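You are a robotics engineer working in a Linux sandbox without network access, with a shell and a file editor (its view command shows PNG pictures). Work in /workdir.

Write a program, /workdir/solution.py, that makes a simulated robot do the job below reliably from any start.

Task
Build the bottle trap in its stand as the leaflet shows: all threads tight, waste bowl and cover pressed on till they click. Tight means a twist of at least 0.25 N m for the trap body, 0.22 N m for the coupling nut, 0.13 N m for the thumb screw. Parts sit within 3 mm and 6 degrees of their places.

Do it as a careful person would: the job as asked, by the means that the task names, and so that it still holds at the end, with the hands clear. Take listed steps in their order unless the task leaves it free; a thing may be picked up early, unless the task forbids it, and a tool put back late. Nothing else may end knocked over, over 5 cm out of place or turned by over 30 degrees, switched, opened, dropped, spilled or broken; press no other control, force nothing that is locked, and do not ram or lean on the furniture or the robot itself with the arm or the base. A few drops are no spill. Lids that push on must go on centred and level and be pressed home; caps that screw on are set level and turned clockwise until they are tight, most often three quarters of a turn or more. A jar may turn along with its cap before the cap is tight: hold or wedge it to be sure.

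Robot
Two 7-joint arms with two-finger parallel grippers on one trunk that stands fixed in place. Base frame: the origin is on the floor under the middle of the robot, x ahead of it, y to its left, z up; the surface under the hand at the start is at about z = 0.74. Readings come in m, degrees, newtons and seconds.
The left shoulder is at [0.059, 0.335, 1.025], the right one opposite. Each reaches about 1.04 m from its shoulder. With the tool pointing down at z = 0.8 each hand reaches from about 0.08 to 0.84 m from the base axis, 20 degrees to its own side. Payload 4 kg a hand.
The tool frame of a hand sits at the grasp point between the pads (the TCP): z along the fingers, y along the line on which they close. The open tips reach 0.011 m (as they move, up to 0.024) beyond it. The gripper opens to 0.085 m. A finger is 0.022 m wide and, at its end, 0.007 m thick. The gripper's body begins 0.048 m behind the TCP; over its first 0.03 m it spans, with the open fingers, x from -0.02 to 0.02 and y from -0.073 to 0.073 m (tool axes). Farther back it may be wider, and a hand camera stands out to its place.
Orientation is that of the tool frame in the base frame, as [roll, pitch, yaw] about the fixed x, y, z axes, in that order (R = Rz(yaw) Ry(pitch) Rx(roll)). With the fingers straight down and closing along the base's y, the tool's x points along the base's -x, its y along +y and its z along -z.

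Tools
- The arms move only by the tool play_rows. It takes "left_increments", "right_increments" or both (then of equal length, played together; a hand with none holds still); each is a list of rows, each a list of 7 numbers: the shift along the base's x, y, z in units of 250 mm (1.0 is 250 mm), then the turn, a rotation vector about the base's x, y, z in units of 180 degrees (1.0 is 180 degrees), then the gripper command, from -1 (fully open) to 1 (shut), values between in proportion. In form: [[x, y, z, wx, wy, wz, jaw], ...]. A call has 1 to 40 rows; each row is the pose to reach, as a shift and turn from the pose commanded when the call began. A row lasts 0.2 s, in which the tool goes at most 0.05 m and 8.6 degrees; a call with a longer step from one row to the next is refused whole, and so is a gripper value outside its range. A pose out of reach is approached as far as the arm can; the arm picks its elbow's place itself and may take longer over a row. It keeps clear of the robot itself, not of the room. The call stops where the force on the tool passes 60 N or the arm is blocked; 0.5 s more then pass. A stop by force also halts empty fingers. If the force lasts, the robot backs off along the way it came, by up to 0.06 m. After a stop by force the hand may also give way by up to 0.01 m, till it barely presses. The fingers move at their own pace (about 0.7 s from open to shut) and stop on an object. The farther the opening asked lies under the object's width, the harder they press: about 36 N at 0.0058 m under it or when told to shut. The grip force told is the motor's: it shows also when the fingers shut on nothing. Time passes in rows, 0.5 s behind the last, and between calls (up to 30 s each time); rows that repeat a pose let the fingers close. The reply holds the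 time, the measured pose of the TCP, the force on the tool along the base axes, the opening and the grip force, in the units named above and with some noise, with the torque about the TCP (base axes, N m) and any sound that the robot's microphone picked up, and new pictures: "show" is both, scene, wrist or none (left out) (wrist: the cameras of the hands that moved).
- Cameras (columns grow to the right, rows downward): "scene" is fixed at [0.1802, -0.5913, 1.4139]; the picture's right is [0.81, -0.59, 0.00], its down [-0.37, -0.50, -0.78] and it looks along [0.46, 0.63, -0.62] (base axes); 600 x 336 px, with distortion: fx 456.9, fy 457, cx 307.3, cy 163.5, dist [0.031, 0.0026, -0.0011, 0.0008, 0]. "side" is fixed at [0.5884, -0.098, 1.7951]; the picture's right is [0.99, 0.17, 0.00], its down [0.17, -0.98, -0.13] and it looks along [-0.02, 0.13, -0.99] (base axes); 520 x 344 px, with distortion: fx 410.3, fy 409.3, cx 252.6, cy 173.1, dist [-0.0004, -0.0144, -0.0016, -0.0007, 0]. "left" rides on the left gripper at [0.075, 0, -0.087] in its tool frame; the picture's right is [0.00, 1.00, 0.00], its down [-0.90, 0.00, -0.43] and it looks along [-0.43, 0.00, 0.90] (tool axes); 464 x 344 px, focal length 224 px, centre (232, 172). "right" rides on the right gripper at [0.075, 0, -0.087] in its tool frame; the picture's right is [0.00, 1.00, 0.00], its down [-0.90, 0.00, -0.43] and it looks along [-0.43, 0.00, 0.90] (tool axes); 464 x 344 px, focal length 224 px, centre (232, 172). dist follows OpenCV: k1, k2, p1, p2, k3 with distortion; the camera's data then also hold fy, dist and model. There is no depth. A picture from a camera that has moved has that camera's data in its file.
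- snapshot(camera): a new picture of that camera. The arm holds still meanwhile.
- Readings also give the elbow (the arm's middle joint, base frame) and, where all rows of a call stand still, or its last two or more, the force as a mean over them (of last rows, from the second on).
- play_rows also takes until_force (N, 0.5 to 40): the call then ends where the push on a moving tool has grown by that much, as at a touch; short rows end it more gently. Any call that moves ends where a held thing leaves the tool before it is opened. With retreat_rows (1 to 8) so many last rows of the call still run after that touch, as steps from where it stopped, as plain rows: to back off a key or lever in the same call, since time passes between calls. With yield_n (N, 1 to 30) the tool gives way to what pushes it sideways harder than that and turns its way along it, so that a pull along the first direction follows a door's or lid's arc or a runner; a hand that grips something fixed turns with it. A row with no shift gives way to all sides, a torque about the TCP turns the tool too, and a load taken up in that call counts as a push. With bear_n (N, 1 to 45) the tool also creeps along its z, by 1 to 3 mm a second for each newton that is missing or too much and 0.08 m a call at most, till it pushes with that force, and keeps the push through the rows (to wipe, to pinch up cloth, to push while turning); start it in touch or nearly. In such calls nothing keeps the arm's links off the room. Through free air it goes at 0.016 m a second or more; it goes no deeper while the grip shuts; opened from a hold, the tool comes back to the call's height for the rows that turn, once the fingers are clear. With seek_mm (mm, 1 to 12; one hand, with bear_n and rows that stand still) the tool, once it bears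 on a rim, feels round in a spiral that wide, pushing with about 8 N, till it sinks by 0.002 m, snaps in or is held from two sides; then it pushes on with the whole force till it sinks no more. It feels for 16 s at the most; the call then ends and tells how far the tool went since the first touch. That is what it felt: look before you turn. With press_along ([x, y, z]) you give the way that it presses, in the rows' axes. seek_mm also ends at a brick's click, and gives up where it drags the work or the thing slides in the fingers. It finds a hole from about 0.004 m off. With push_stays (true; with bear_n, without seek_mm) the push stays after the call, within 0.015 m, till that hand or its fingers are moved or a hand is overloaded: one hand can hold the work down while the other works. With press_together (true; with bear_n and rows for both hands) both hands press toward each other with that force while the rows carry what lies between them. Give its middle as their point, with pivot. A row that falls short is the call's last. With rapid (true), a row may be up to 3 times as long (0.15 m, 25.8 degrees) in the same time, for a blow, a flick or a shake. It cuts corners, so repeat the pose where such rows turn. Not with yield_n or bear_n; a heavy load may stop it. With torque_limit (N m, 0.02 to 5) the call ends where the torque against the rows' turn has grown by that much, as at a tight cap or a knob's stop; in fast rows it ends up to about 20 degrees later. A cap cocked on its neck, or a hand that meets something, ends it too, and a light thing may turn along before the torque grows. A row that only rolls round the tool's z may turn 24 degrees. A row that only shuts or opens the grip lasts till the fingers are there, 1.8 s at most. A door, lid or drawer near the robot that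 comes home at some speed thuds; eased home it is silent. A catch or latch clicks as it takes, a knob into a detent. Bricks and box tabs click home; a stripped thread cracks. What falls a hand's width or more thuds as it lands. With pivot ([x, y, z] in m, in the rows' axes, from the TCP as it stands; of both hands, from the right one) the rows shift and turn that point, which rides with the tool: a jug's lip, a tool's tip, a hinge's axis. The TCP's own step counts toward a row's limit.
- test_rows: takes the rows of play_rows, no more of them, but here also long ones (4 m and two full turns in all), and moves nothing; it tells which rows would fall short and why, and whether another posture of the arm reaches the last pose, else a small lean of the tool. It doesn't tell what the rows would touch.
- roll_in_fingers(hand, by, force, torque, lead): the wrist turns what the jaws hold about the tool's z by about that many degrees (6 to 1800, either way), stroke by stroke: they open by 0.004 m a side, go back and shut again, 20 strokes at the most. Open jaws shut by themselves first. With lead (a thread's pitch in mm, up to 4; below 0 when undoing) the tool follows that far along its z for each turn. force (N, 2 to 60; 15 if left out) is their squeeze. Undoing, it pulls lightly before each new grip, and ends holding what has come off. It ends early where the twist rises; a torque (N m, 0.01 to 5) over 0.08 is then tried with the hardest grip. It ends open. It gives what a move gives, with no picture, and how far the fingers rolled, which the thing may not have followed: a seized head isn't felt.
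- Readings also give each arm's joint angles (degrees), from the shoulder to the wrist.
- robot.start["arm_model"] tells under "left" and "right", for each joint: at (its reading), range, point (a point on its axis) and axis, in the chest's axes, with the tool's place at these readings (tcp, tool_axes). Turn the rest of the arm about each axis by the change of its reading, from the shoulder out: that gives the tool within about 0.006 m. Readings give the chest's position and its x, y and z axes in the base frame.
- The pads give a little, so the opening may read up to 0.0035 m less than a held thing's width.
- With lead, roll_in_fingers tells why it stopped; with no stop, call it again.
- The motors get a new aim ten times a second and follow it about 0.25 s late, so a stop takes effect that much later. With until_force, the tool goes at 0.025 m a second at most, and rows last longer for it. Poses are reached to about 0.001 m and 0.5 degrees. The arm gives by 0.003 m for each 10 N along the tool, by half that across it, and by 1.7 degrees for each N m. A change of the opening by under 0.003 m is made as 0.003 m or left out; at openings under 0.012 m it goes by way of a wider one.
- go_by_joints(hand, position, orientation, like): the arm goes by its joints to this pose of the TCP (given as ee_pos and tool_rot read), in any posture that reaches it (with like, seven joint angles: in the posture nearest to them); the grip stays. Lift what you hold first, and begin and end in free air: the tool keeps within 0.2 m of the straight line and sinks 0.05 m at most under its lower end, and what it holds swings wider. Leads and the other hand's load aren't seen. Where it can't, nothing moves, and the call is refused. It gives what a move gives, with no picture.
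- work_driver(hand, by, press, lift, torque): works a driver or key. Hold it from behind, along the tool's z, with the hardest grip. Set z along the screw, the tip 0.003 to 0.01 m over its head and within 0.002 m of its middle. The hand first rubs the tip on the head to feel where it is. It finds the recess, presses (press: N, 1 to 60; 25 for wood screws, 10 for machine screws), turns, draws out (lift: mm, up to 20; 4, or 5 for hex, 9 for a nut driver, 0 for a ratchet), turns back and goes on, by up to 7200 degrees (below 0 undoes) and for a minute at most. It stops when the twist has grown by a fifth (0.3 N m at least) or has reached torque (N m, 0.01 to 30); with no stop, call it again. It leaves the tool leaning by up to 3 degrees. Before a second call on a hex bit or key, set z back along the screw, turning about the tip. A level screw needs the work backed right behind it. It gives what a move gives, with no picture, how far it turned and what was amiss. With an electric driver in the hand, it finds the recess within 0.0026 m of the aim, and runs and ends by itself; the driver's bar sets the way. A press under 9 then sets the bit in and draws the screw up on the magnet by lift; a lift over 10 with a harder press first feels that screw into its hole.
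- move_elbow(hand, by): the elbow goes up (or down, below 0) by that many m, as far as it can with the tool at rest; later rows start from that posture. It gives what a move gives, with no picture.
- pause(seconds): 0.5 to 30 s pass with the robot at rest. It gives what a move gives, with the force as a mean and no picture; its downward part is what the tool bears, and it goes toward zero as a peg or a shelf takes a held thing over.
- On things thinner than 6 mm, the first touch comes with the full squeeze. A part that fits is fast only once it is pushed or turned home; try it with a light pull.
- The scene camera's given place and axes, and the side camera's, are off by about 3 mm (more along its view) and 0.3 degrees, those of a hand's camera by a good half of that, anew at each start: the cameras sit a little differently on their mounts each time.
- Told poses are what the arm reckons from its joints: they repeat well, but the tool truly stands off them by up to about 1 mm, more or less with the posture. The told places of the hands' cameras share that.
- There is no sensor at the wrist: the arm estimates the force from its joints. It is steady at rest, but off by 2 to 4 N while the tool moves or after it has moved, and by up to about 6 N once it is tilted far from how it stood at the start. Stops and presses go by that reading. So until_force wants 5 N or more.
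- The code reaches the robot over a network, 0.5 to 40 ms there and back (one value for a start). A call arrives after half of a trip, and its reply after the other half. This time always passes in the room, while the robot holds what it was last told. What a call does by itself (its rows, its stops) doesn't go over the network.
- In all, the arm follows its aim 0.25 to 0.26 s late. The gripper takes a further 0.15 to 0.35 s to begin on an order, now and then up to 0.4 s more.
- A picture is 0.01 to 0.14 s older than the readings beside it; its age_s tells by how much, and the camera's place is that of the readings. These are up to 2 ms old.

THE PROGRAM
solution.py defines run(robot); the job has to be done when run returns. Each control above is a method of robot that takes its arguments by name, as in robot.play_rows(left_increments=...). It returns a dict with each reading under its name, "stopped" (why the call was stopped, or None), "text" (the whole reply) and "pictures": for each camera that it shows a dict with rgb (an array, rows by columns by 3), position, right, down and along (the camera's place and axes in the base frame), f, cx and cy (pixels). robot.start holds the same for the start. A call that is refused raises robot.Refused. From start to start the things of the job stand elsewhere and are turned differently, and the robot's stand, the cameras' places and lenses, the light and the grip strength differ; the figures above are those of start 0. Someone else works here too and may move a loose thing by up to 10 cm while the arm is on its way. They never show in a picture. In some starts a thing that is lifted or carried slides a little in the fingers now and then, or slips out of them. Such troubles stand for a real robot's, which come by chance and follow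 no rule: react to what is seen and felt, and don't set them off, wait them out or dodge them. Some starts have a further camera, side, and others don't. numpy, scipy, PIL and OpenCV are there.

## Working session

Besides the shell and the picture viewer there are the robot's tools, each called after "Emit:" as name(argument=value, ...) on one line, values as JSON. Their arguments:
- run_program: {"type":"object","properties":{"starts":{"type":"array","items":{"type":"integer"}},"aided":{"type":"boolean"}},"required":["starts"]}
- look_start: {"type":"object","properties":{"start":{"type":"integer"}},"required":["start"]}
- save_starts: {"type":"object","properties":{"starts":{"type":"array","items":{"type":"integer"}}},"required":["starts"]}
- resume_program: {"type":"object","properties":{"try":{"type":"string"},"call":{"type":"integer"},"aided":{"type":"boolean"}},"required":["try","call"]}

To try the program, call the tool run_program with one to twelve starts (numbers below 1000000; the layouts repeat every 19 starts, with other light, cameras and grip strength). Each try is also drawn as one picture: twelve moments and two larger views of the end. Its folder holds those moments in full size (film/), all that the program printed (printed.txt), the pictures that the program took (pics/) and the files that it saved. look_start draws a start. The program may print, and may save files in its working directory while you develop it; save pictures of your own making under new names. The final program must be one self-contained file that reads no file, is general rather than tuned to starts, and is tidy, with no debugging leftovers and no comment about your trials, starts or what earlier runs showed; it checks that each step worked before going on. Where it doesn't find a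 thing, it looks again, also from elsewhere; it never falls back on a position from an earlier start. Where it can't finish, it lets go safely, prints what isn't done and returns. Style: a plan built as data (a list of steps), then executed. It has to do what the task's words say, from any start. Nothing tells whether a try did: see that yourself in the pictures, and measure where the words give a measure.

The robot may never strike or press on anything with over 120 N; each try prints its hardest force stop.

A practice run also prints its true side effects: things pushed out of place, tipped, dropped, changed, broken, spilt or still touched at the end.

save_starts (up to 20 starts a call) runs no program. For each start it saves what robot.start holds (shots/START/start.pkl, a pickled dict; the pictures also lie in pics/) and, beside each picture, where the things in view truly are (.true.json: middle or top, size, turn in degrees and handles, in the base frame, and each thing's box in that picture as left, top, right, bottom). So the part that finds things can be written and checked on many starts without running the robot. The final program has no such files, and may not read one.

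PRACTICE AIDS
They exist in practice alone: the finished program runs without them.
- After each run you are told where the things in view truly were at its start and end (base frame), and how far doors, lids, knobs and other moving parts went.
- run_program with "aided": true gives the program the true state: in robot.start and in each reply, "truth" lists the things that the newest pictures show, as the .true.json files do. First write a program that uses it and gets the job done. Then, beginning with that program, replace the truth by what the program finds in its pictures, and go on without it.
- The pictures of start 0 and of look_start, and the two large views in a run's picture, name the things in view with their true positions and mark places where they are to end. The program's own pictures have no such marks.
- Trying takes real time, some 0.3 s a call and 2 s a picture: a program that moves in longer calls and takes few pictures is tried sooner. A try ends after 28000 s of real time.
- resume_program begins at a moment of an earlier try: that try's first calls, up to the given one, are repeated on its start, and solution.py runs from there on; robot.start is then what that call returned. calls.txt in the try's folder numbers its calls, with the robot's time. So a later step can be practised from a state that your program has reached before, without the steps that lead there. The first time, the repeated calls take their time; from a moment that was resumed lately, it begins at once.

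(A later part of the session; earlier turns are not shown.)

View /workdir/v/a.png

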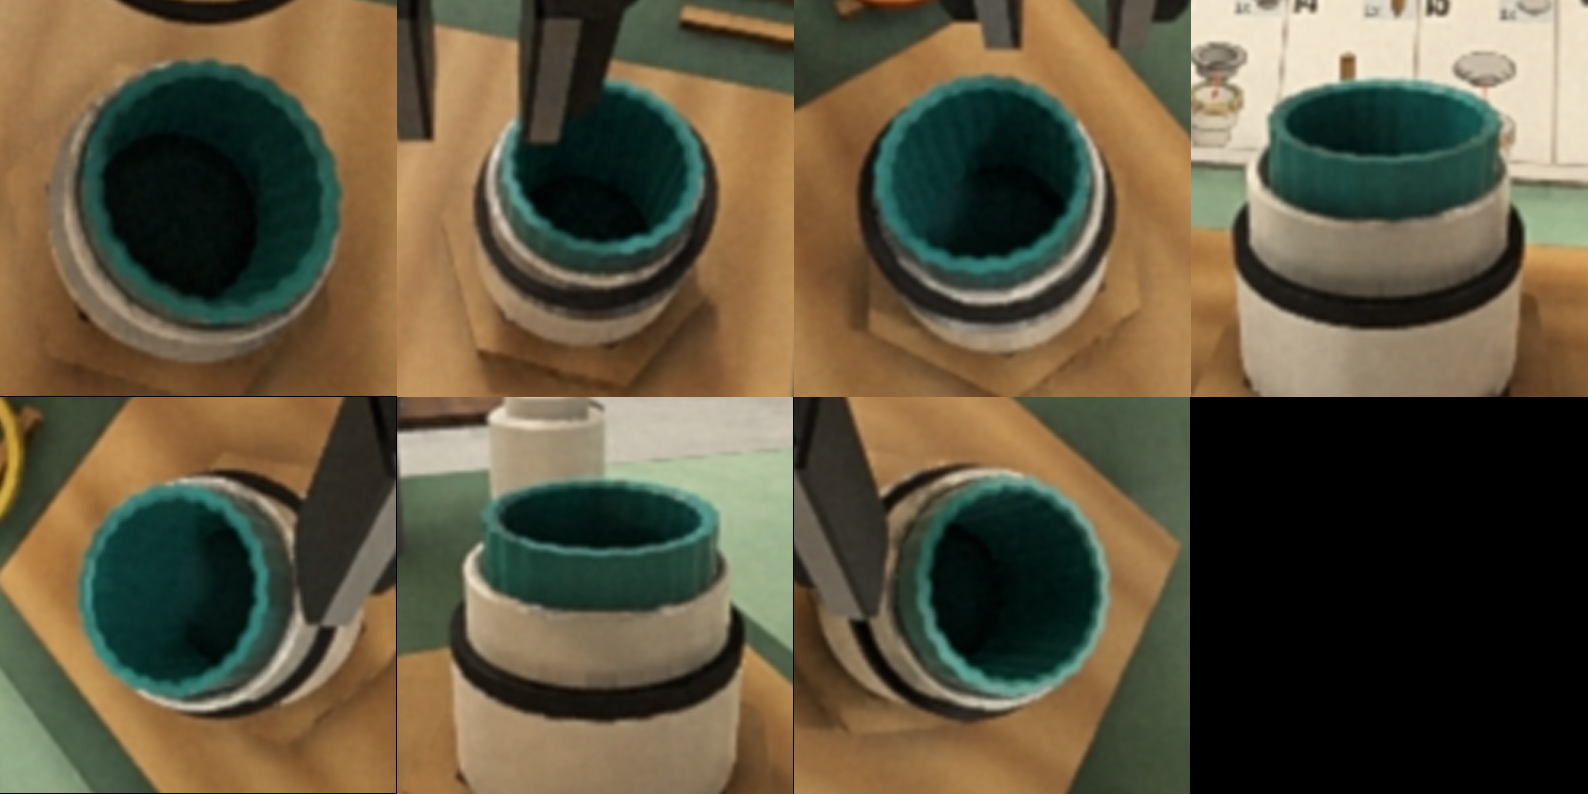

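```bash
cd /workdir; wc src/*; cat src/a_geom.py src/b_parts.py src/c_hand.py
```

```text
  209  1015  8850 src/a_geom.py
   88   668  4969 src/b_parts.py
   50   418  2632 src/c_hand.py
  213  1527 12483 src/d_vision.py
  205  1282 10503 src/e_scene.py
  174   990  8761 src/f_arm.py
  349  2235 18651 src/g_job.py
  227  1332 11694 src/h_build.py
   45   206  1867 src/i_plan.py
 1560  9673 80410 total
import itertools
from dataclasses import dataclass, replace
from functools import cached_property, lru_cache, partial

import cv2
import numpy as np
from scipy import ndimage, optimize
from scipy.spatial.transform import Rotation

MM = 0.001
EX, EY, EZ = np.eye(3)


# ---------------------------------------------------------------- frames

def turn(axis, degrees):
    return Rotation.from_rotvec(np.asarray(axis, float) * degrees, degrees=True).as_matrix()


def frame(rot=np.eye(3), pos=(0, 0, 0)):
    pose = np.eye(4)
    pose[:3, :3], pose[:3, 3] = rot, pos
    return pose


def shift(x=0.0, y=0.0, z=0.0):
    return frame(pos=(x, y, z))


def inverse(pose):
    return frame(pose[:3, :3].T, -pose[:3, :3].T @ pose[:3, 3])


def apply(pose, points):
    return np.asarray(points) @ pose[:3, :3].T + pose[:3, 3]


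def rotation_vector(rot):
    return Rotation.from_matrix(rot).as_rotvec(degrees=True)


def unit(vector):
    return vector / np.maximum(np.linalg.norm(vector, axis=-1, keepdims=True), 1e-12)


def angle_between(a, b):
    return float(np.degrees(np.arccos(np.clip(unit(a) @ unit(b), -1, 1))))


def heading(vector):
    return float(np.degrees(np.arctan2(vector[1], vector[0])))


def wrap(degrees, period=360.0):
    return (degrees + period / 2) % period - period / 2


def turned_about(pose, point, rot):
    return frame(rot, point - rot @ point) @ pose


def blend(start, end, share):
    rot = Rotation.from_rotvec(rotation_vector(end[:3, :3] @ start[:3, :3].T) * share, degrees=True).as_matrix()
    return frame(rot @ start[:3, :3], start[:3, 3] + share * (end[:3, 3] - start[:3, 3]))


def gap(a, b):
    """Distance and angle between two poses."""
    return np.linalg.norm(a[:3, 3] - b[:3, 3]), np.linalg.norm(rotation_vector(a[:3, :3] @ b[:3, :3].T))


# ---------------------------------------------------------------- shapes

class Solid:
    """A turned solid, or a regular prism, from its counter-clockwise (radius, height) outline in mm."""

    CELL = 0.25 * MM

    def __init__(self, outline, sides=0, pose=np.eye(4)):
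        self.outline = np.array(outline, float) * MM
        self.sides, self.pose, self.to_local = sides, pose, np.linalg.inv(pose)
        cells = np.round(self.outline / self.CELL).astype(np.int32) + 8
        cells[cells[:, 0] == 8, 0] = 0
        section = np.zeros(cells.max(0)[::-1] + 8, np.uint8)
        cv2.fillPoly(section, [cells], 1)
        self.section = cv2.erode(section, np.ones((4, 4), np.uint8)).astype(bool)

    def contains(self, points):
        x, y, z = np.moveaxis(apply(self.to_local, points), -1, 0)
        radius = np.hypot(x, y)
        if self.sides:
            step = 2 * np.pi / self.sides
            radius = radius * np.cos((np.arctan2(y, x) + step / 2) % step - step / 2)
        rows, cols = self.section.shape
        return self.section[np.clip((z / self.CELL + 8.5).astype(int), 0, rows - 1),
                            np.minimum((radius / self.CELL + 8.5).astype(int), cols - 1)]

    def ring(self, radius, height, angles):
        if self.sides:
            step = 2 * np.pi / self.sides
            facing = np.round(angles / step) * step
            radius = radius / np.cos(angles - facing)
        else:
            facing = angles
        flat = np.zeros_like(angles)
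        return (np.stack([radius * np.cos(angles), radius * np.sin(angles), flat + height], -1),
                np.stack([-np.sin(facing), np.cos(facing), flat], -1))

    def edges(self, eye, spacing):
        """Points and tangents of the creases and of the outline as seen from the eye."""
        ex, ey, ez = apply(self.to_local, eye)
        found = []
        for (r0, z0), (r1, z1) in zip(self.outline, np.roll(self.outline, -1, 0)):
            if r0 > 0:
                count = max(8, int(2 * np.pi * r0 / spacing))
                found.append(self.ring(r0, z0, (np.arange(count) + 0.5) * 2 * np.pi / count))
            if z1 - z0 < 2.4 * MM or min(r0, r1) <= 0:
                continue
            if self.sides:
                angles = (np.arange(self.sides) + 0.5) * 2 * np.pi / self.sides
            else:
                cosine = (r0 + (r1 - r0) / (z1 - z0) * (ez - z0)) / max(np.hypot(ex, ey), 1e-9)
                if abs(cosine) >= 1:
                    continue
                angles = np.arctan2(ey, ex) + np.arccos(cosine) * np.array([-1, 1])
            count = max(1, int((z1 - z0) / spacing))
            share = (np.arange(count)[:, None] + 0.5) / count
            for low, high in zip(self.ring(r0, z0, angles)[0], self.ring(r1, z1, angles)[0]):
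                found.append((low + share * (high - low), np.tile(unit(high - low), (count, 1))))
        points, tangents = (np.concatenate(column) for column in zip(*found))
        return apply(self.pose, points), tangents @ self.pose[:3, :3].T

    def surface(self, spacing):
        points = []
        for start, end in zip(self.outline, np.roll(self.outline, -1, 0)):
            count = max(1, int(round(np.linalg.norm(end - start) / spacing)))
            for radius, height in start + (end - start) * np.arange(count)[:, None] / count:
                around = max(1, int(np.ceil(2 * np.pi * radius / spacing)))
                points.append(self.ring(radius, height, np.arange(around) * 2 * np.pi / around)[0])
        return apply(self.pose, np.concatenate(points))


class Box:
    """A box between two corners given in mm."""

    def __init__(self, low, high):
        self.low, self.high = np.array(low, float) * MM, np.array(high, float) * MM

    def contains(self, points):
        return np.all((points > self.low + 0.3 * MM) & (points < self.high - 0.3 * MM), -1)

    def edges(self, eye, spacing):
        points, tangents = [], []
        for axis in range(3):
            count = max(1, int((self.high - self.low)[axis] / spacing))
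            for corner in itertools.product(*[(self.low[i], self.high[i]) if i != axis else (0,) for i in range(3)]):
                along = self.low[axis] + (self.high - self.low)[axis] * (np.arange(count) + 0.5) / count
                points.append(np.array(corner) + along[:, None] * np.eye(3)[axis])
                tangents.append(np.tile(np.eye(3)[axis], (count, 1)))
        return np.concatenate(points), np.concatenate(tangents)

    def surface(self, spacing):
        ticks = [np.linspace(a, b, int(np.ceil((b - a) / spacing)) + 1) for a, b in zip(self.low, self.high)]
        points = np.stack(np.meshgrid(*ticks), -1).reshape(-1, 3)
        return points[~self.contains(points)]


class Shape:
    """A union of solids."""

    def __init__(self, *solids):
        self.solids = solids
        self.cloud = np.concatenate([solid.surface(4 * MM) for solid in solids])
        self.middle = (self.cloud.min(0) + self.cloud.max(0)) / 2
        self.reach = np.linalg.norm(self.cloud - self.middle, axis=1).max()
        self.samples = self.cloud[np.linspace(0, len(self.cloud) - 1, 97).astype(int)]

    def contains(self, points):
        return np.any([solid.contains(points) for solid in self.solids], 0)

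    def hides(self, points, eye, step=1.0 * MM):
        """Which points lie behind this shape as seen from the eye, all in the shape's frame."""
        hidden = np.zeros(len(points), bool)
        rays = unit(eye - points)
        nearest = np.sum((self.middle - points) * rays, 1)
        chord = self.reach ** 2 - np.sum((self.middle - points) ** 2, 1) + nearest ** 2
        close = (chord > 0) & (nearest + np.sqrt(np.abs(chord)) > 0)
        if close.any():
            first = np.maximum(nearest - np.sqrt(np.abs(chord)), 0.6 * MM)[close]
            length = (nearest + np.sqrt(np.abs(chord)))[close] - first
            travel = first[:, None] + np.arange(0, max(length.max(), step), step)
            samples = points[close, None] + travel[..., None] * rays[close, None]
            hidden[close] = self.contains(samples.astype(np.float32)).any(1)
        return hidden

    def visible_edges(self, eye, spacing):
        points, tangents = (np.concatenate(column) for column in zip(*[s.edges(eye, spacing) for s in self.solids]))
        seen = ~self.hides(points, eye)
        return points[seen], tangents[seen]

    def settled(self, down):
        """The pose in which the shape comes to rest at height 0 when it is set down this way round."""
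        arms, basis = self.cloud - self.cloud.mean(0), np.eye(3)[np.abs(down) < 0.5]
        if not down[2]:
            lean = optimize.minimize(lambda lean: (arms @ unit(down + lean @ basis)).max(), [0, 0], method="Nelder-Mead",
                                     options={"initial_simplex": [[0.05, 0.05], [-0.05, 0.05], [0, -0.05]]}).x
            down = unit(down + lean @ basis)
        rot = turn(unit(np.cross(down, -EZ)) if down[2] < 1 else EX, angle_between(down, -EZ))
        return frame(rot, -EZ * (self.cloud @ rot[2]).min())
# ---------------------------------------------------------------- the kit (lengths in mm)

def tube(inner, outer, height, foot=0.0):
    return [(inner, foot), (outer, foot), (outer, foot + height), (inner, foot + height)]


def turned(*outline):
    return Shape(Solid(outline))


def rails(x, y):
    return [Box((x - 34, y + side * 12 - 3.3, 0), (x + 34, y + side * 12 + 3.3, 7)) for side in (-1, 1)]


@dataclass(frozen=True, eq=False)
class Item:
    """A piece of the kit. Its frame has the origin under its foot and z along its axis."""

    name: str
    colour: str
    shape: Shape
    width: float = 0.0       # across the place where it is gripped
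    grip: float = 0.0        # of the finger tips above its foot
    seat: float = 0.0        # of its foot above the board, once it is home
    proud: float = 0.0       # how far above the seat it rests before it is screwed or pressed home
    period: float = 0.0      # degrees after which it looks the same again; 0 if it is round
    wall: float = 0.0        # from its axis to between the fingers, for a rubber ring, which is taken by its wall

    @property
    def height(self):
        return self.shape.cloud[:, 2].max()

    @property
    def is_ring(self):
        return self.height < 10 * MM

    @cached_property
    def rests(self):
        """The ways it can lie on a level surface: upright, on a side, upside down; a ring also on its rails."""
        if self.is_ring:
            return [shift(z=RAIL_HEIGHT), np.eye(4)]
        side = self.shape.settled(EY)
        sides = [side] if abs(side[2, 2]) < 0.99 else []
        if self.period == 360:
            sides += [side @ frame(turn(EZ, -roll)) for roll in (102, 204)]
        return [np.eye(4), *sides, self.shape.settled(EZ)]


TABLE_HEIGHT, BOARD_THICKNESS, RAIL_HEIGHT = 0.74, 16 * MM, 7 * MM
BOARD_HALF_SIZE = np.array([145, 360]) * MM
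SCREW_PEG = shift(5 * MM, -220 * MM)
FIXTURES = Shape(*rails(95, 130), *rails(-85, 220), *rails(-85, 305), *rails(5, -130), *rails(95, -130),
                 Solid(tube(0, 12, 22), pose=shift(5 * MM, 220 * MM)), Solid(tube(3.4, 9, 15), pose=SCREW_PEG))
BOARD = Item("parts board", "board", Shape(Box((-145, -360, -16), (145, 360, 0)), *FIXTURES.solids), period=360)
STAND = Item("stand", "wood", Shape(Box((-70, -80, 0), (70, 80, 20)),
                                    Solid(tube(25.8, 36, 14, 20), 6, frame(turn(EZ, 90)))), period=180)

CUP = Item("trap cup", "white", Shape(
    Solid([(0, 15.4), (29.6, 15.4), (29.6, 40.6), (26.1, 40.6), (26.1, 58), (23.3, 58), (23.3, 19), (0, 19)]),
    Solid(tube(0, 25.2, 15.4), 6, frame(turn(EZ, 90)))), width=52, grip=44, seat=20, period=60)
SIEVE = Item("hair sieve", "teal", turned((0, 0), (22.5, 0), (22.5, 49), (19.4, 49), (19.4, 2), (0, 2)),
             width=44.8, grip=40.5, seat=39)
SEAL = Item("cup seal", "black", turned(*tube(26.6, 30, 5)), width=5.8, grip=1.5, seat=60.4, wall=27.1)
BODY = Item("trap body", "white", Shape(
    Solid([(27, 0), (29.7, 0), (29.7, 62.5), (27.2, 64.5), (20.9, 64.5), (20.9, 76), (16.6, 76), (16.6, 60), (27, 60)]),
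    Solid(tube(13, 16, 42.5, 27), pose=frame(turn(EY, 90), (0, 0, 43 * MM)))),
    width=42, grip=66, seat=65, proud=6, period=360)
PIPE = Item("dip pipe", "grey", turned((13, 0), (15.8, 0), (15.8, 71.6), (19.3, 71.6), (19.3, 74.6), (15.8, 74.6),
                                       (15.8, 127), (13, 127)), width=32, grip=98, seat=69.4)
WASHER = Item("pipe washer", "red", turned(*tube(16.5, 20.5, 7)), width=8.2, grip=3.5, seat=144, wall=16.4)
SLIP_RING = Item("slip ring", "blue", turned(*tube(16.6, 20.5, 5)), width=40.8, seat=151)
NUT = Item("coupling nut", "white", turned((22.2, 0), (25.3, 0), (25.3, 29), (17.2, 29), (17.2, 26.2), (22.2, 26.2)),
           width=50.8, grip=13, seat=133, proud=4)
BOWL = Item("waste bowl", "white", turned(
    (16.3, 0), (20, 0), (20, 19.2), (25.7, 19.2), (25.7, 36.7), (29.9, 36.7), (29.9, 40.5), (24.2, 40.5), (24.2, 48),
    (21.9, 48), (21.9, 22), (6.5, 22), (6.5, 29.5), (3.3, 29.5), (3.3, 18), (16.3, 18)),
    width=48.4, grip=41.5, seat=178, proud=1.2)
GASKET = Item("waste gasket", "orange", turned(*tube(24.9, 30, 5)), width=7.7, grip=2, seat=218.4, wall=26.2)
FIBRE_WASHER = Item("fibre washer", "yellow", turned(*tube(24.7, 30, 4)), width=59.6, seat=223.2)
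STRAINER = Item("waste strainer", "steel", turned(
    (3.7, 0), (21.3, 0), (21.3, 16.1), (29.7, 16.1), (29.7, 18.5), (19.1, 18.5), (19.1, 2.2), (3.7, 2.2)),
    width=59.2, grip=12, seat=211.2)
SCREW = Item("thumb screw", "brass", turned((0, 0), (2.7, 0), (2.7, 13.2), (8.8, 13.2), (8.8, 43), (0, 43)),
             width=17.6, grip=30, seat=202, proud=6)
COVER = Item("waste cover", "steel", turned(
    (9.3, 0), (13.8, 0), (13.8, 11.2), (29, 11.2), (29, 15.7), (25.9, 18.8), (0, 18.8), (0, 11.2), (9.3, 11.2)),
    width=57.6, grip=9, seat=233.6, proud=1.6)
PARTS = (CUP, SIEVE, SEAL, BODY, PIPE, WASHER, SLIP_RING, NUT, BOWL, GASKET, FIBRE_WASHER, STRAINER, SCREW, COVER)
# ---------------------------------------------------------------- the hand (tool frame)

FULL_OPENING, PAD_HALF_WIDTH = 0.085, 11 * MM
DOWN = np.diag([-1.0, 1.0, -1.0])


def tip_reach(opening):
    """How far the finger tips reach beyond the tool's origin at this opening."""
    sine = 0.643 - (FULL_OPENING - opening) / 2 / 0.05715
    return 0.011 + 0.05715 * (np.sqrt(1 - sine ** 2) - 0.766)


def tool_rotation(yaw, pitch=0.0):
    """Fingers down, camera opposite to the yaw heading; the pitch swings the fingers toward that heading."""
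    return turn(EZ, yaw) @ turn(EY, -pitch) @ DOWN


def hand_boxes(opening):
    """Boxes that enclose the hand and the wrist; the first two are the pads."""
    y, z = opening / 2 / MM, tip_reach(opening) / MM
    fingers = [(11, y, y + 7, z - 37.5, z), (8, y, y + 15, z - 10, z - 4), (8, y, y + 19, z - 17, z - 10),
               (12, y, y + 25, z - 26, z - 17), (18, y, y + 33, z - 45, z - 26),
               (20, max(y - 8, 0), min(y + 45, 76), z - 62, z - 42), (20, 0, 76, -92, z - 60)]
    boxes = [Box((-x, min(s * y0, s * y1), z0), (x, max(s * y0, s * y1), z1))
             for x, y0, y1, z0, z1 in fingers for s in (-1, 1)]
    return boxes + [Box((-20, -42, -100), (20, 42, -48)), Box((-55, -20, -121), (-30, 20, -81)),
                    Box((62, -25, -115), (98, 25, -81)), Box((38, -20, -125), (75, 20, -100)),
                    Box((35, -45, -177), (85, 45, -128)), Box((-42, -42, -360), (42, 42, -97))]


@lru_cache
def hand_cloud(opening):
    """Points on the hand, closer together on the fingers."""
    return np.concatenate([box.surface((5 if i < 10 else 12) * MM) for i, box in enumerate(hand_boxes(opening))])


def grasp_pose(item, spin, pitch, grip, deepest=np.inf):
    """The tool's pose in the item's frame, with the pads' lowest corner at the grip height and near the item's axis."""
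    cosine, sine = np.cos(np.radians(pitch)), np.sin(np.radians(abs(pitch)))
    reach = tip_reach(item.width * MM)
    past_axis = min(max(PAD_HALF_WIDTH * (2 * cosine - max(0, 1 - abs(pitch) / 30)), 10 * MM), deepest)
    along = (past_axis - reach * sine - PAD_HALF_WIDTH * cosine) * np.sign(pitch)
    tool = frame(tool_rotation(0, pitch), (along, 0, grip + reach * cosine + PAD_HALF_WIDTH * sine))
    return frame(turn(EZ, spin)) @ tool


def pinch_pose(item, spin, pitch, side):
    """The tool's pose in a ring's frame, with the middle of the finger tips on its wall at the grip height."""
    tips = frame(tool_rotation(0, pitch), np.array([0, side * item.wall, item.grip]) * MM)
    return frame(turn(EZ, spin)) @ tips @ shift(z=-tip_reach(item.width * MM))
```

```bash
cd /workdir; cat src/d_vision.py
```

```text
# ---------------------------------------------------------------- pictures

BOARD_RGB = np.array([72.0, 88.0, 76.0])
# log(red/green), log(blue/green), their spread, and the range of log brightness, with the board at BOARD_RGB
COLOURS = {"board": (-0.18, -0.13, 0.07, 3.3, 4.62), "table": (-0.20, -0.17, 0.07, 4.8, 5.5),
           "wood": (0.30, -0.38, 0.12, 3.6, 5.4), "white": (0.04, 0.01, 0.08, 4.3, 5.9),
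           "grey": (0.02, 0.04, 0.08, 3.4, 5.1), "steel": (0.03, 0.03, 0.08, 3.6, 5.9),
           "black": (0.0, -0.06, 0.16, 2.0, 3.95), "teal": (-0.80, 0.0, 0.30, 2.6, 5.0),
           "blue": (-0.25, 0.45, 0.20, 3.6, 5.4), "red": (0.85, -0.05, 0.25, 3.2, 5.2),
           "orange": (0.70, -0.75, 0.22, 3.4, 5.2), "yellow": (0.20, -0.95, 0.25, 3.6, 5.4),
           "brass": (0.30, -0.90, 0.28, 3.0, 5.4)}
KINDRED = ({"white", "grey", "steel", "black"}, {"yellow", "brass"})
DIRECTIONS = 8


class View:
    """A hand camera's picture with the camera's pose; the hand in it is masked out."""

    def __init__(self, picture, tool, opening, mount, tint=None):
        axes = Rotation.from_matrix(np.transpose([picture[key] for key in ("right", "down", "along")])).as_matrix()
        self.told, self.tool, self.opening = frame(axes, picture["position"]), tool, opening
        self.focal, self.centre = picture["f"], np.array([picture["cx"], picture["cy"]]) - 0.5
        self.raw = cv2.GaussianBlur(np.asarray(picture["rgb"], np.float32), (0, 0), 0.6)
        self.size = np.array(self.raw.shape[1::-1])
        self.set_mount(mount)
        self.tint = self.board_colour() if tint is None else tint
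        self.image, self.shares = np.float32(self.raw * BOARD_RGB / self.tint), {}

    def set_mount(self, mount):
        self.camera = self.told @ mount
        self.eye = self.camera[:3, 3]
        hand = np.zeros(self.raw.shape[:2], np.uint8)
        for box in hand_boxes(self.opening)[:15]:
            corners = self.project(apply(self.tool, list(itertools.product(*zip(box.low, box.high)))))
            cv2.fillConvexPoly(hand, cv2.convexHull(np.round(corners).astype(np.int32)), 1)
        self.free = cv2.dilate(hand, np.ones((5, 5), np.uint8)) == 0
        self.free[:3], self.free[-3:], self.free[:, :3], self.free[:, -3:] = False, False, False, False

    def board_colour(self):
        """The darker green in the picture."""
        red, green, blue = np.moveaxis(self.raw, -1, 0)
        greenish = self.free & (green > 1.04 * red) & (green > 1.06 * blue) & (green > 30)
        pixels = self.raw[greenish] if greenish.any() else BOARD_RGB[None]
        return np.median(pixels[pixels[:, 1] <= np.median(pixels[:, 1])], 0)

    def project(self, points):
        local = (points - self.eye) @ self.camera[:3, :3]
        return local[..., :2] / np.maximum(local[..., 2:], 0.005) * self.focal + self.centre

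    def pixels(self, uv):
        cols, rows = np.moveaxis(np.clip(uv + 0.5, 0, self.size - 1).astype(int), -1, 0)
        return rows, cols

    def sees(self, points):
        return self.free[self.pixels(self.project(points))]

    @cached_property
    def likeness(self):
        """For each colour, how much each pixel looks like it."""
        red, green, blue = np.moveaxis(np.log(self.image + 8), -1, 0)
        level, likeness = (red + green + blue) / 3, {}
        for name, (warm, cool, spread, darkest, brightest) in COLOURS.items():
            misfit = (((red - green - warm) ** 2 + (blue - green - cool) ** 2) / spread ** 2
                      + (level - np.clip(level, darkest, brightest)) ** 2 / 0.12 ** 2)
            likeness[name] = 1 / (1 + misfit / 2) ** 2
        return likeness

    def share(self, colour):
        """For each pixel, how surely it has this colour rather than an unrelated one."""
        if colour not in self.shares:
            kin = next((group for group in KINDRED if colour in group), set()) - {colour}
            best = np.max([likeness for name, likeness in self.likeness.items() if name not in kin], 0)
            self.shares[colour] = (self.likeness[colour] / (best + 0.01)) ** 2
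        return self.shares[colour]

    @cached_property
    def edge_maps(self):
        """For each direction across an edge, how clear an edge there is at each pixel."""
        smooth = np.log(cv2.GaussianBlur(self.image, (0, 0), 0.5) + 25)
        across, down = (cv2.Sobel(smooth, -1, dx, 1 - dx) / 8 for dx in (1, 0))
        total = np.linalg.norm(np.hypot(across, down), axis=2) + 1e-6
        maps = []
        for angle in np.arange(DIRECTIONS) * np.pi / DIRECTIONS:
            slope = np.linalg.norm(across * np.cos(angle) + down * np.sin(angle), axis=2)
            maps.append(slope ** 2 / (slope ** 2 + 0.055 ** 2) * (slope / total) ** 4)
        return np.array(maps, np.float32)

    def hidden(self, points, others):
        hidden = np.zeros(len(points), bool)
        for shape, pose in others:
            back = inverse(pose)
            hidden |= shape.hides(apply(back, points), apply(back, self.eye))
        return hidden

    def outline(self, shape, pose, others=(), pixels=2.5):
        """The shape's edge points and tangents (in its frame) that the camera can see."""
        eye = apply(inverse(pose), self.eye)
        spacing = pixels * np.linalg.norm(eye - shape.middle) / self.focal
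        points, tangents = shape.visible_edges(eye, spacing)
        seen = ~self.hidden(apply(pose, points), others)
        return points[seen], tangents[seen]

    def across(self, points, tangents):
        """Pixels of edge points and the unit normals of the edges in the picture."""
        uv = self.project(points)
        along = unit(self.project(points + 1e-4 * tangents) - uv)
        return uv, along[:, ::-1] * [-1, 1]

    def measure(self, pose, outline, radius):
        """Finds the picture's edges near an outline: world points, pixel gradients, offsets and weights."""
        points = apply(pose, outline[0])
        uv, normal = self.across(points, outline[1] @ pose[:3, :3].T)
        steps = np.arange(-radius - 1, radius + 1.01, 0.25)
        profile = 0
        for side in (-1, 0, 1):
            at = np.float32(uv[:, None] + steps[:, None] * normal[:, None] + side * (normal[:, ::-1] * [1, -1])[:, None])
            profile = profile + cv2.remap(self.image, at[..., 0], at[..., 1], cv2.INTER_CUBIC) / 3
        slope, steps = np.linalg.norm(profile[:, 4:] - profile[:, :-4], axis=2), steps[3:-3]
        before, here, after = slope[:, :-2], slope[:, 1:-1], slope[:, 2:]
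        merit = (here >= after) * (here > before) * np.minimum(here, 30) * np.exp(-(steps / radius) ** 2)
        best = np.arange(len(uv)), merit.argmax(1)
        offset = steps[best[1]] + 0.125 * (before - after)[best] / np.minimum((before - 2 * here + after)[best], -1e-6)
        weight = np.clip((here[best] - 4) / 15, 0, 1) * (merit[best] > 0) / (1 + (offset / (0.4 * radius)) ** 2) ** 2
        gradient = np.stack([np.sum((self.project(points + 1e-5 * axis) - uv) * normal, 1) / 1e-5
                             for axis in np.eye(3)], 1)
        return points, gradient, np.where(weight > 0, offset, 0), weight * self.free[self.pixels(uv)]

    def agreement(self, item, pose, others=(), moves=np.zeros((1, 3))):
        """How well edges and colours bear out the item at the pose, after each move, and how much of it shows."""
        points, tangents = self.outline(item.shape, pose, pixels=4)
        points, body = apply(pose, points), apply(pose, item.shape.samples)
        uv, normal = self.across(points, tangents @ pose[:3, :3].T)
        facing = np.round(np.arctan2(normal[:, 1], normal[:, 0]) * DIRECTIONS / np.pi).astype(int) % DIRECTIONS
        distance = np.linalg.norm(apply(pose, item.shape.middle) - self.eye)
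        sideways = np.c_[normal, 0 * facing] @ self.camera[:3, :3].T * 3.5 * distance / self.focal
        beside = np.concatenate([points + sideways, points - sideways])
        behind = beside + unit(beside - self.eye) * 2 * item.shape.reach
        beside = beside[~self.hidden(behind, [(item.shape, pose)])]
        means, shown = [], 1.0
        for samples, layer in ((points, None), (body, self.share(item.colour)), (beside, self.share(item.colour))):
            rows, cols = self.pixels(self.project(samples + moves[:, None]))
            seen = self.free[rows, cols] & ~self.hidden(samples, others)
            values = self.edge_maps[facing, rows, cols] if layer is None else layer[rows, cols]
            means.append(np.sum(values * seen, 1) / (seen.sum(1) + 1))
            shown = np.minimum(shown, seen.sum(1) / (len(samples) + 1))
        return np.sqrt(np.maximum(means[0] * (means[1] - means[2]), 0)), shown


# ---------------------------------------------------------------- fitting shapes to pictures

def twist_rows(points, gradient, centre, axes):
    """How a shift and a turn about the centre, in these axes, move edge points across their edges."""
    return np.hstack([gradient @ axes, np.cross(points - centre, gradient) @ axes])


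def twisted(pose, twist, centre, axes=np.eye(3)):
    rot = Rotation.from_rotvec(axes @ twist[3:]).as_matrix()
    return shift(*(axes @ twist[:3])) @ turned_about(pose, centre, rot)


def variances(slack):
    """Variances from a slack: three shifts in mm and three turns in degrees."""
    return (np.array(slack) * np.repeat([MM, np.pi / 180], 3)) ** 2


def fit(shape, pose, views, slack, others=(), radius=4.0, axes=np.eye(3), centre=None):
    """Moves a shape, within its slack, until its edges lie on those in the pictures."""
    centre = apply(pose, shape.middle) if centre is None else centre
    prior, twist, found = 1 / variances(slack), np.zeros(6), pose
    for step in range(9):
        if step in (0, 4):
            outlines = [view.outline(shape, found, others) for view in views]
        matrix, vector = np.diag(prior), -prior * twist
        for view, outline in zip(views, outlines):
            if len(outline[0]):
                points, gradient, offset, weight = view.measure(found, outline, max(1.5, radius * 0.72 ** step))
                rows = twist_rows(points, gradient, centre + axes @ twist[:3], axes)
                depth = np.r_[0.008 * (centre - view.eye) @ axes, 0, 0, 0]
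                doubt = np.diag(variances((0.2, 0.2, 0.2, 0.4, 0.4, 0.1))) + np.outer(depth, depth)
                weighted = np.linalg.solve(np.eye(6) + (rows.T * weight) @ rows @ doubt, rows.T * weight)
                matrix, vector = matrix + weighted @ rows, vector + weighted @ offset
        twist = twist + np.linalg.solve(matrix, vector)
        found = twisted(pose, twist, centre, axes)
    return found


def calibrate(views, landmarks, others=()):
    """Finds how a camera sits on its mount, and where the landmarks are, from views at several headings."""
    mount, poses = np.eye(4), [pose for _, pose in landmarks]
    prior = 1 / np.concatenate([variances((2, 2, 2, 0.2, 0.2, 0.2))] + [variances((20, 20, 0.2, 0.03, 0.03, 3))] * len(poses))
    state = np.zeros(len(prior))
    for step in range(10):
        if step in (0, 5):
            outlines = [[view.outline(shape, pose, others, pixels=4) for (shape, _), pose in zip(landmarks, poses)]
                        for view in views]
        matrix, vector = np.diag(prior), -prior * state
        for view, sights in zip(views, outlines):
            square, column = np.zeros_like(matrix), np.zeros_like(vector)
            for i, (pose, outline) in enumerate(zip(poses, sights)):
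                points, gradient, offset, weight = view.measure(pose, outline, max(1.5, 6 * 0.75 ** step))
                rows = np.zeros((len(points), len(prior)))
                rows[:, :6] = -twist_rows(points, gradient, view.eye, view.camera[:3, :3])
                rows[:, 6 * i + 6:6 * i + 12] = twist_rows(points, gradient, pose[:3, 3], np.eye(3))
                square, column = square + (rows.T * weight) @ rows, column + rows.T @ (weight * offset)
            own = square[:, :6] @ np.linalg.inv(square[:6, :6] + np.diag(1 / variances((0.3, 0.3, 0.3, 0.04, 0.04, 0.04))))
            matrix, vector = matrix + square - own @ square[:6], vector + column - own @ column[:6]
        change = np.linalg.solve(matrix, vector)
        state += change
        mount = mount @ twisted(np.eye(4), change[:6], np.zeros(3))
        poses = [twisted(pose, change[6 * i + 6:6 * i + 12], pose[:3, 3]) for i, pose in enumerate(poses)]
        for view in views:
            view.set_mount(mount)
    return mount, poses
```

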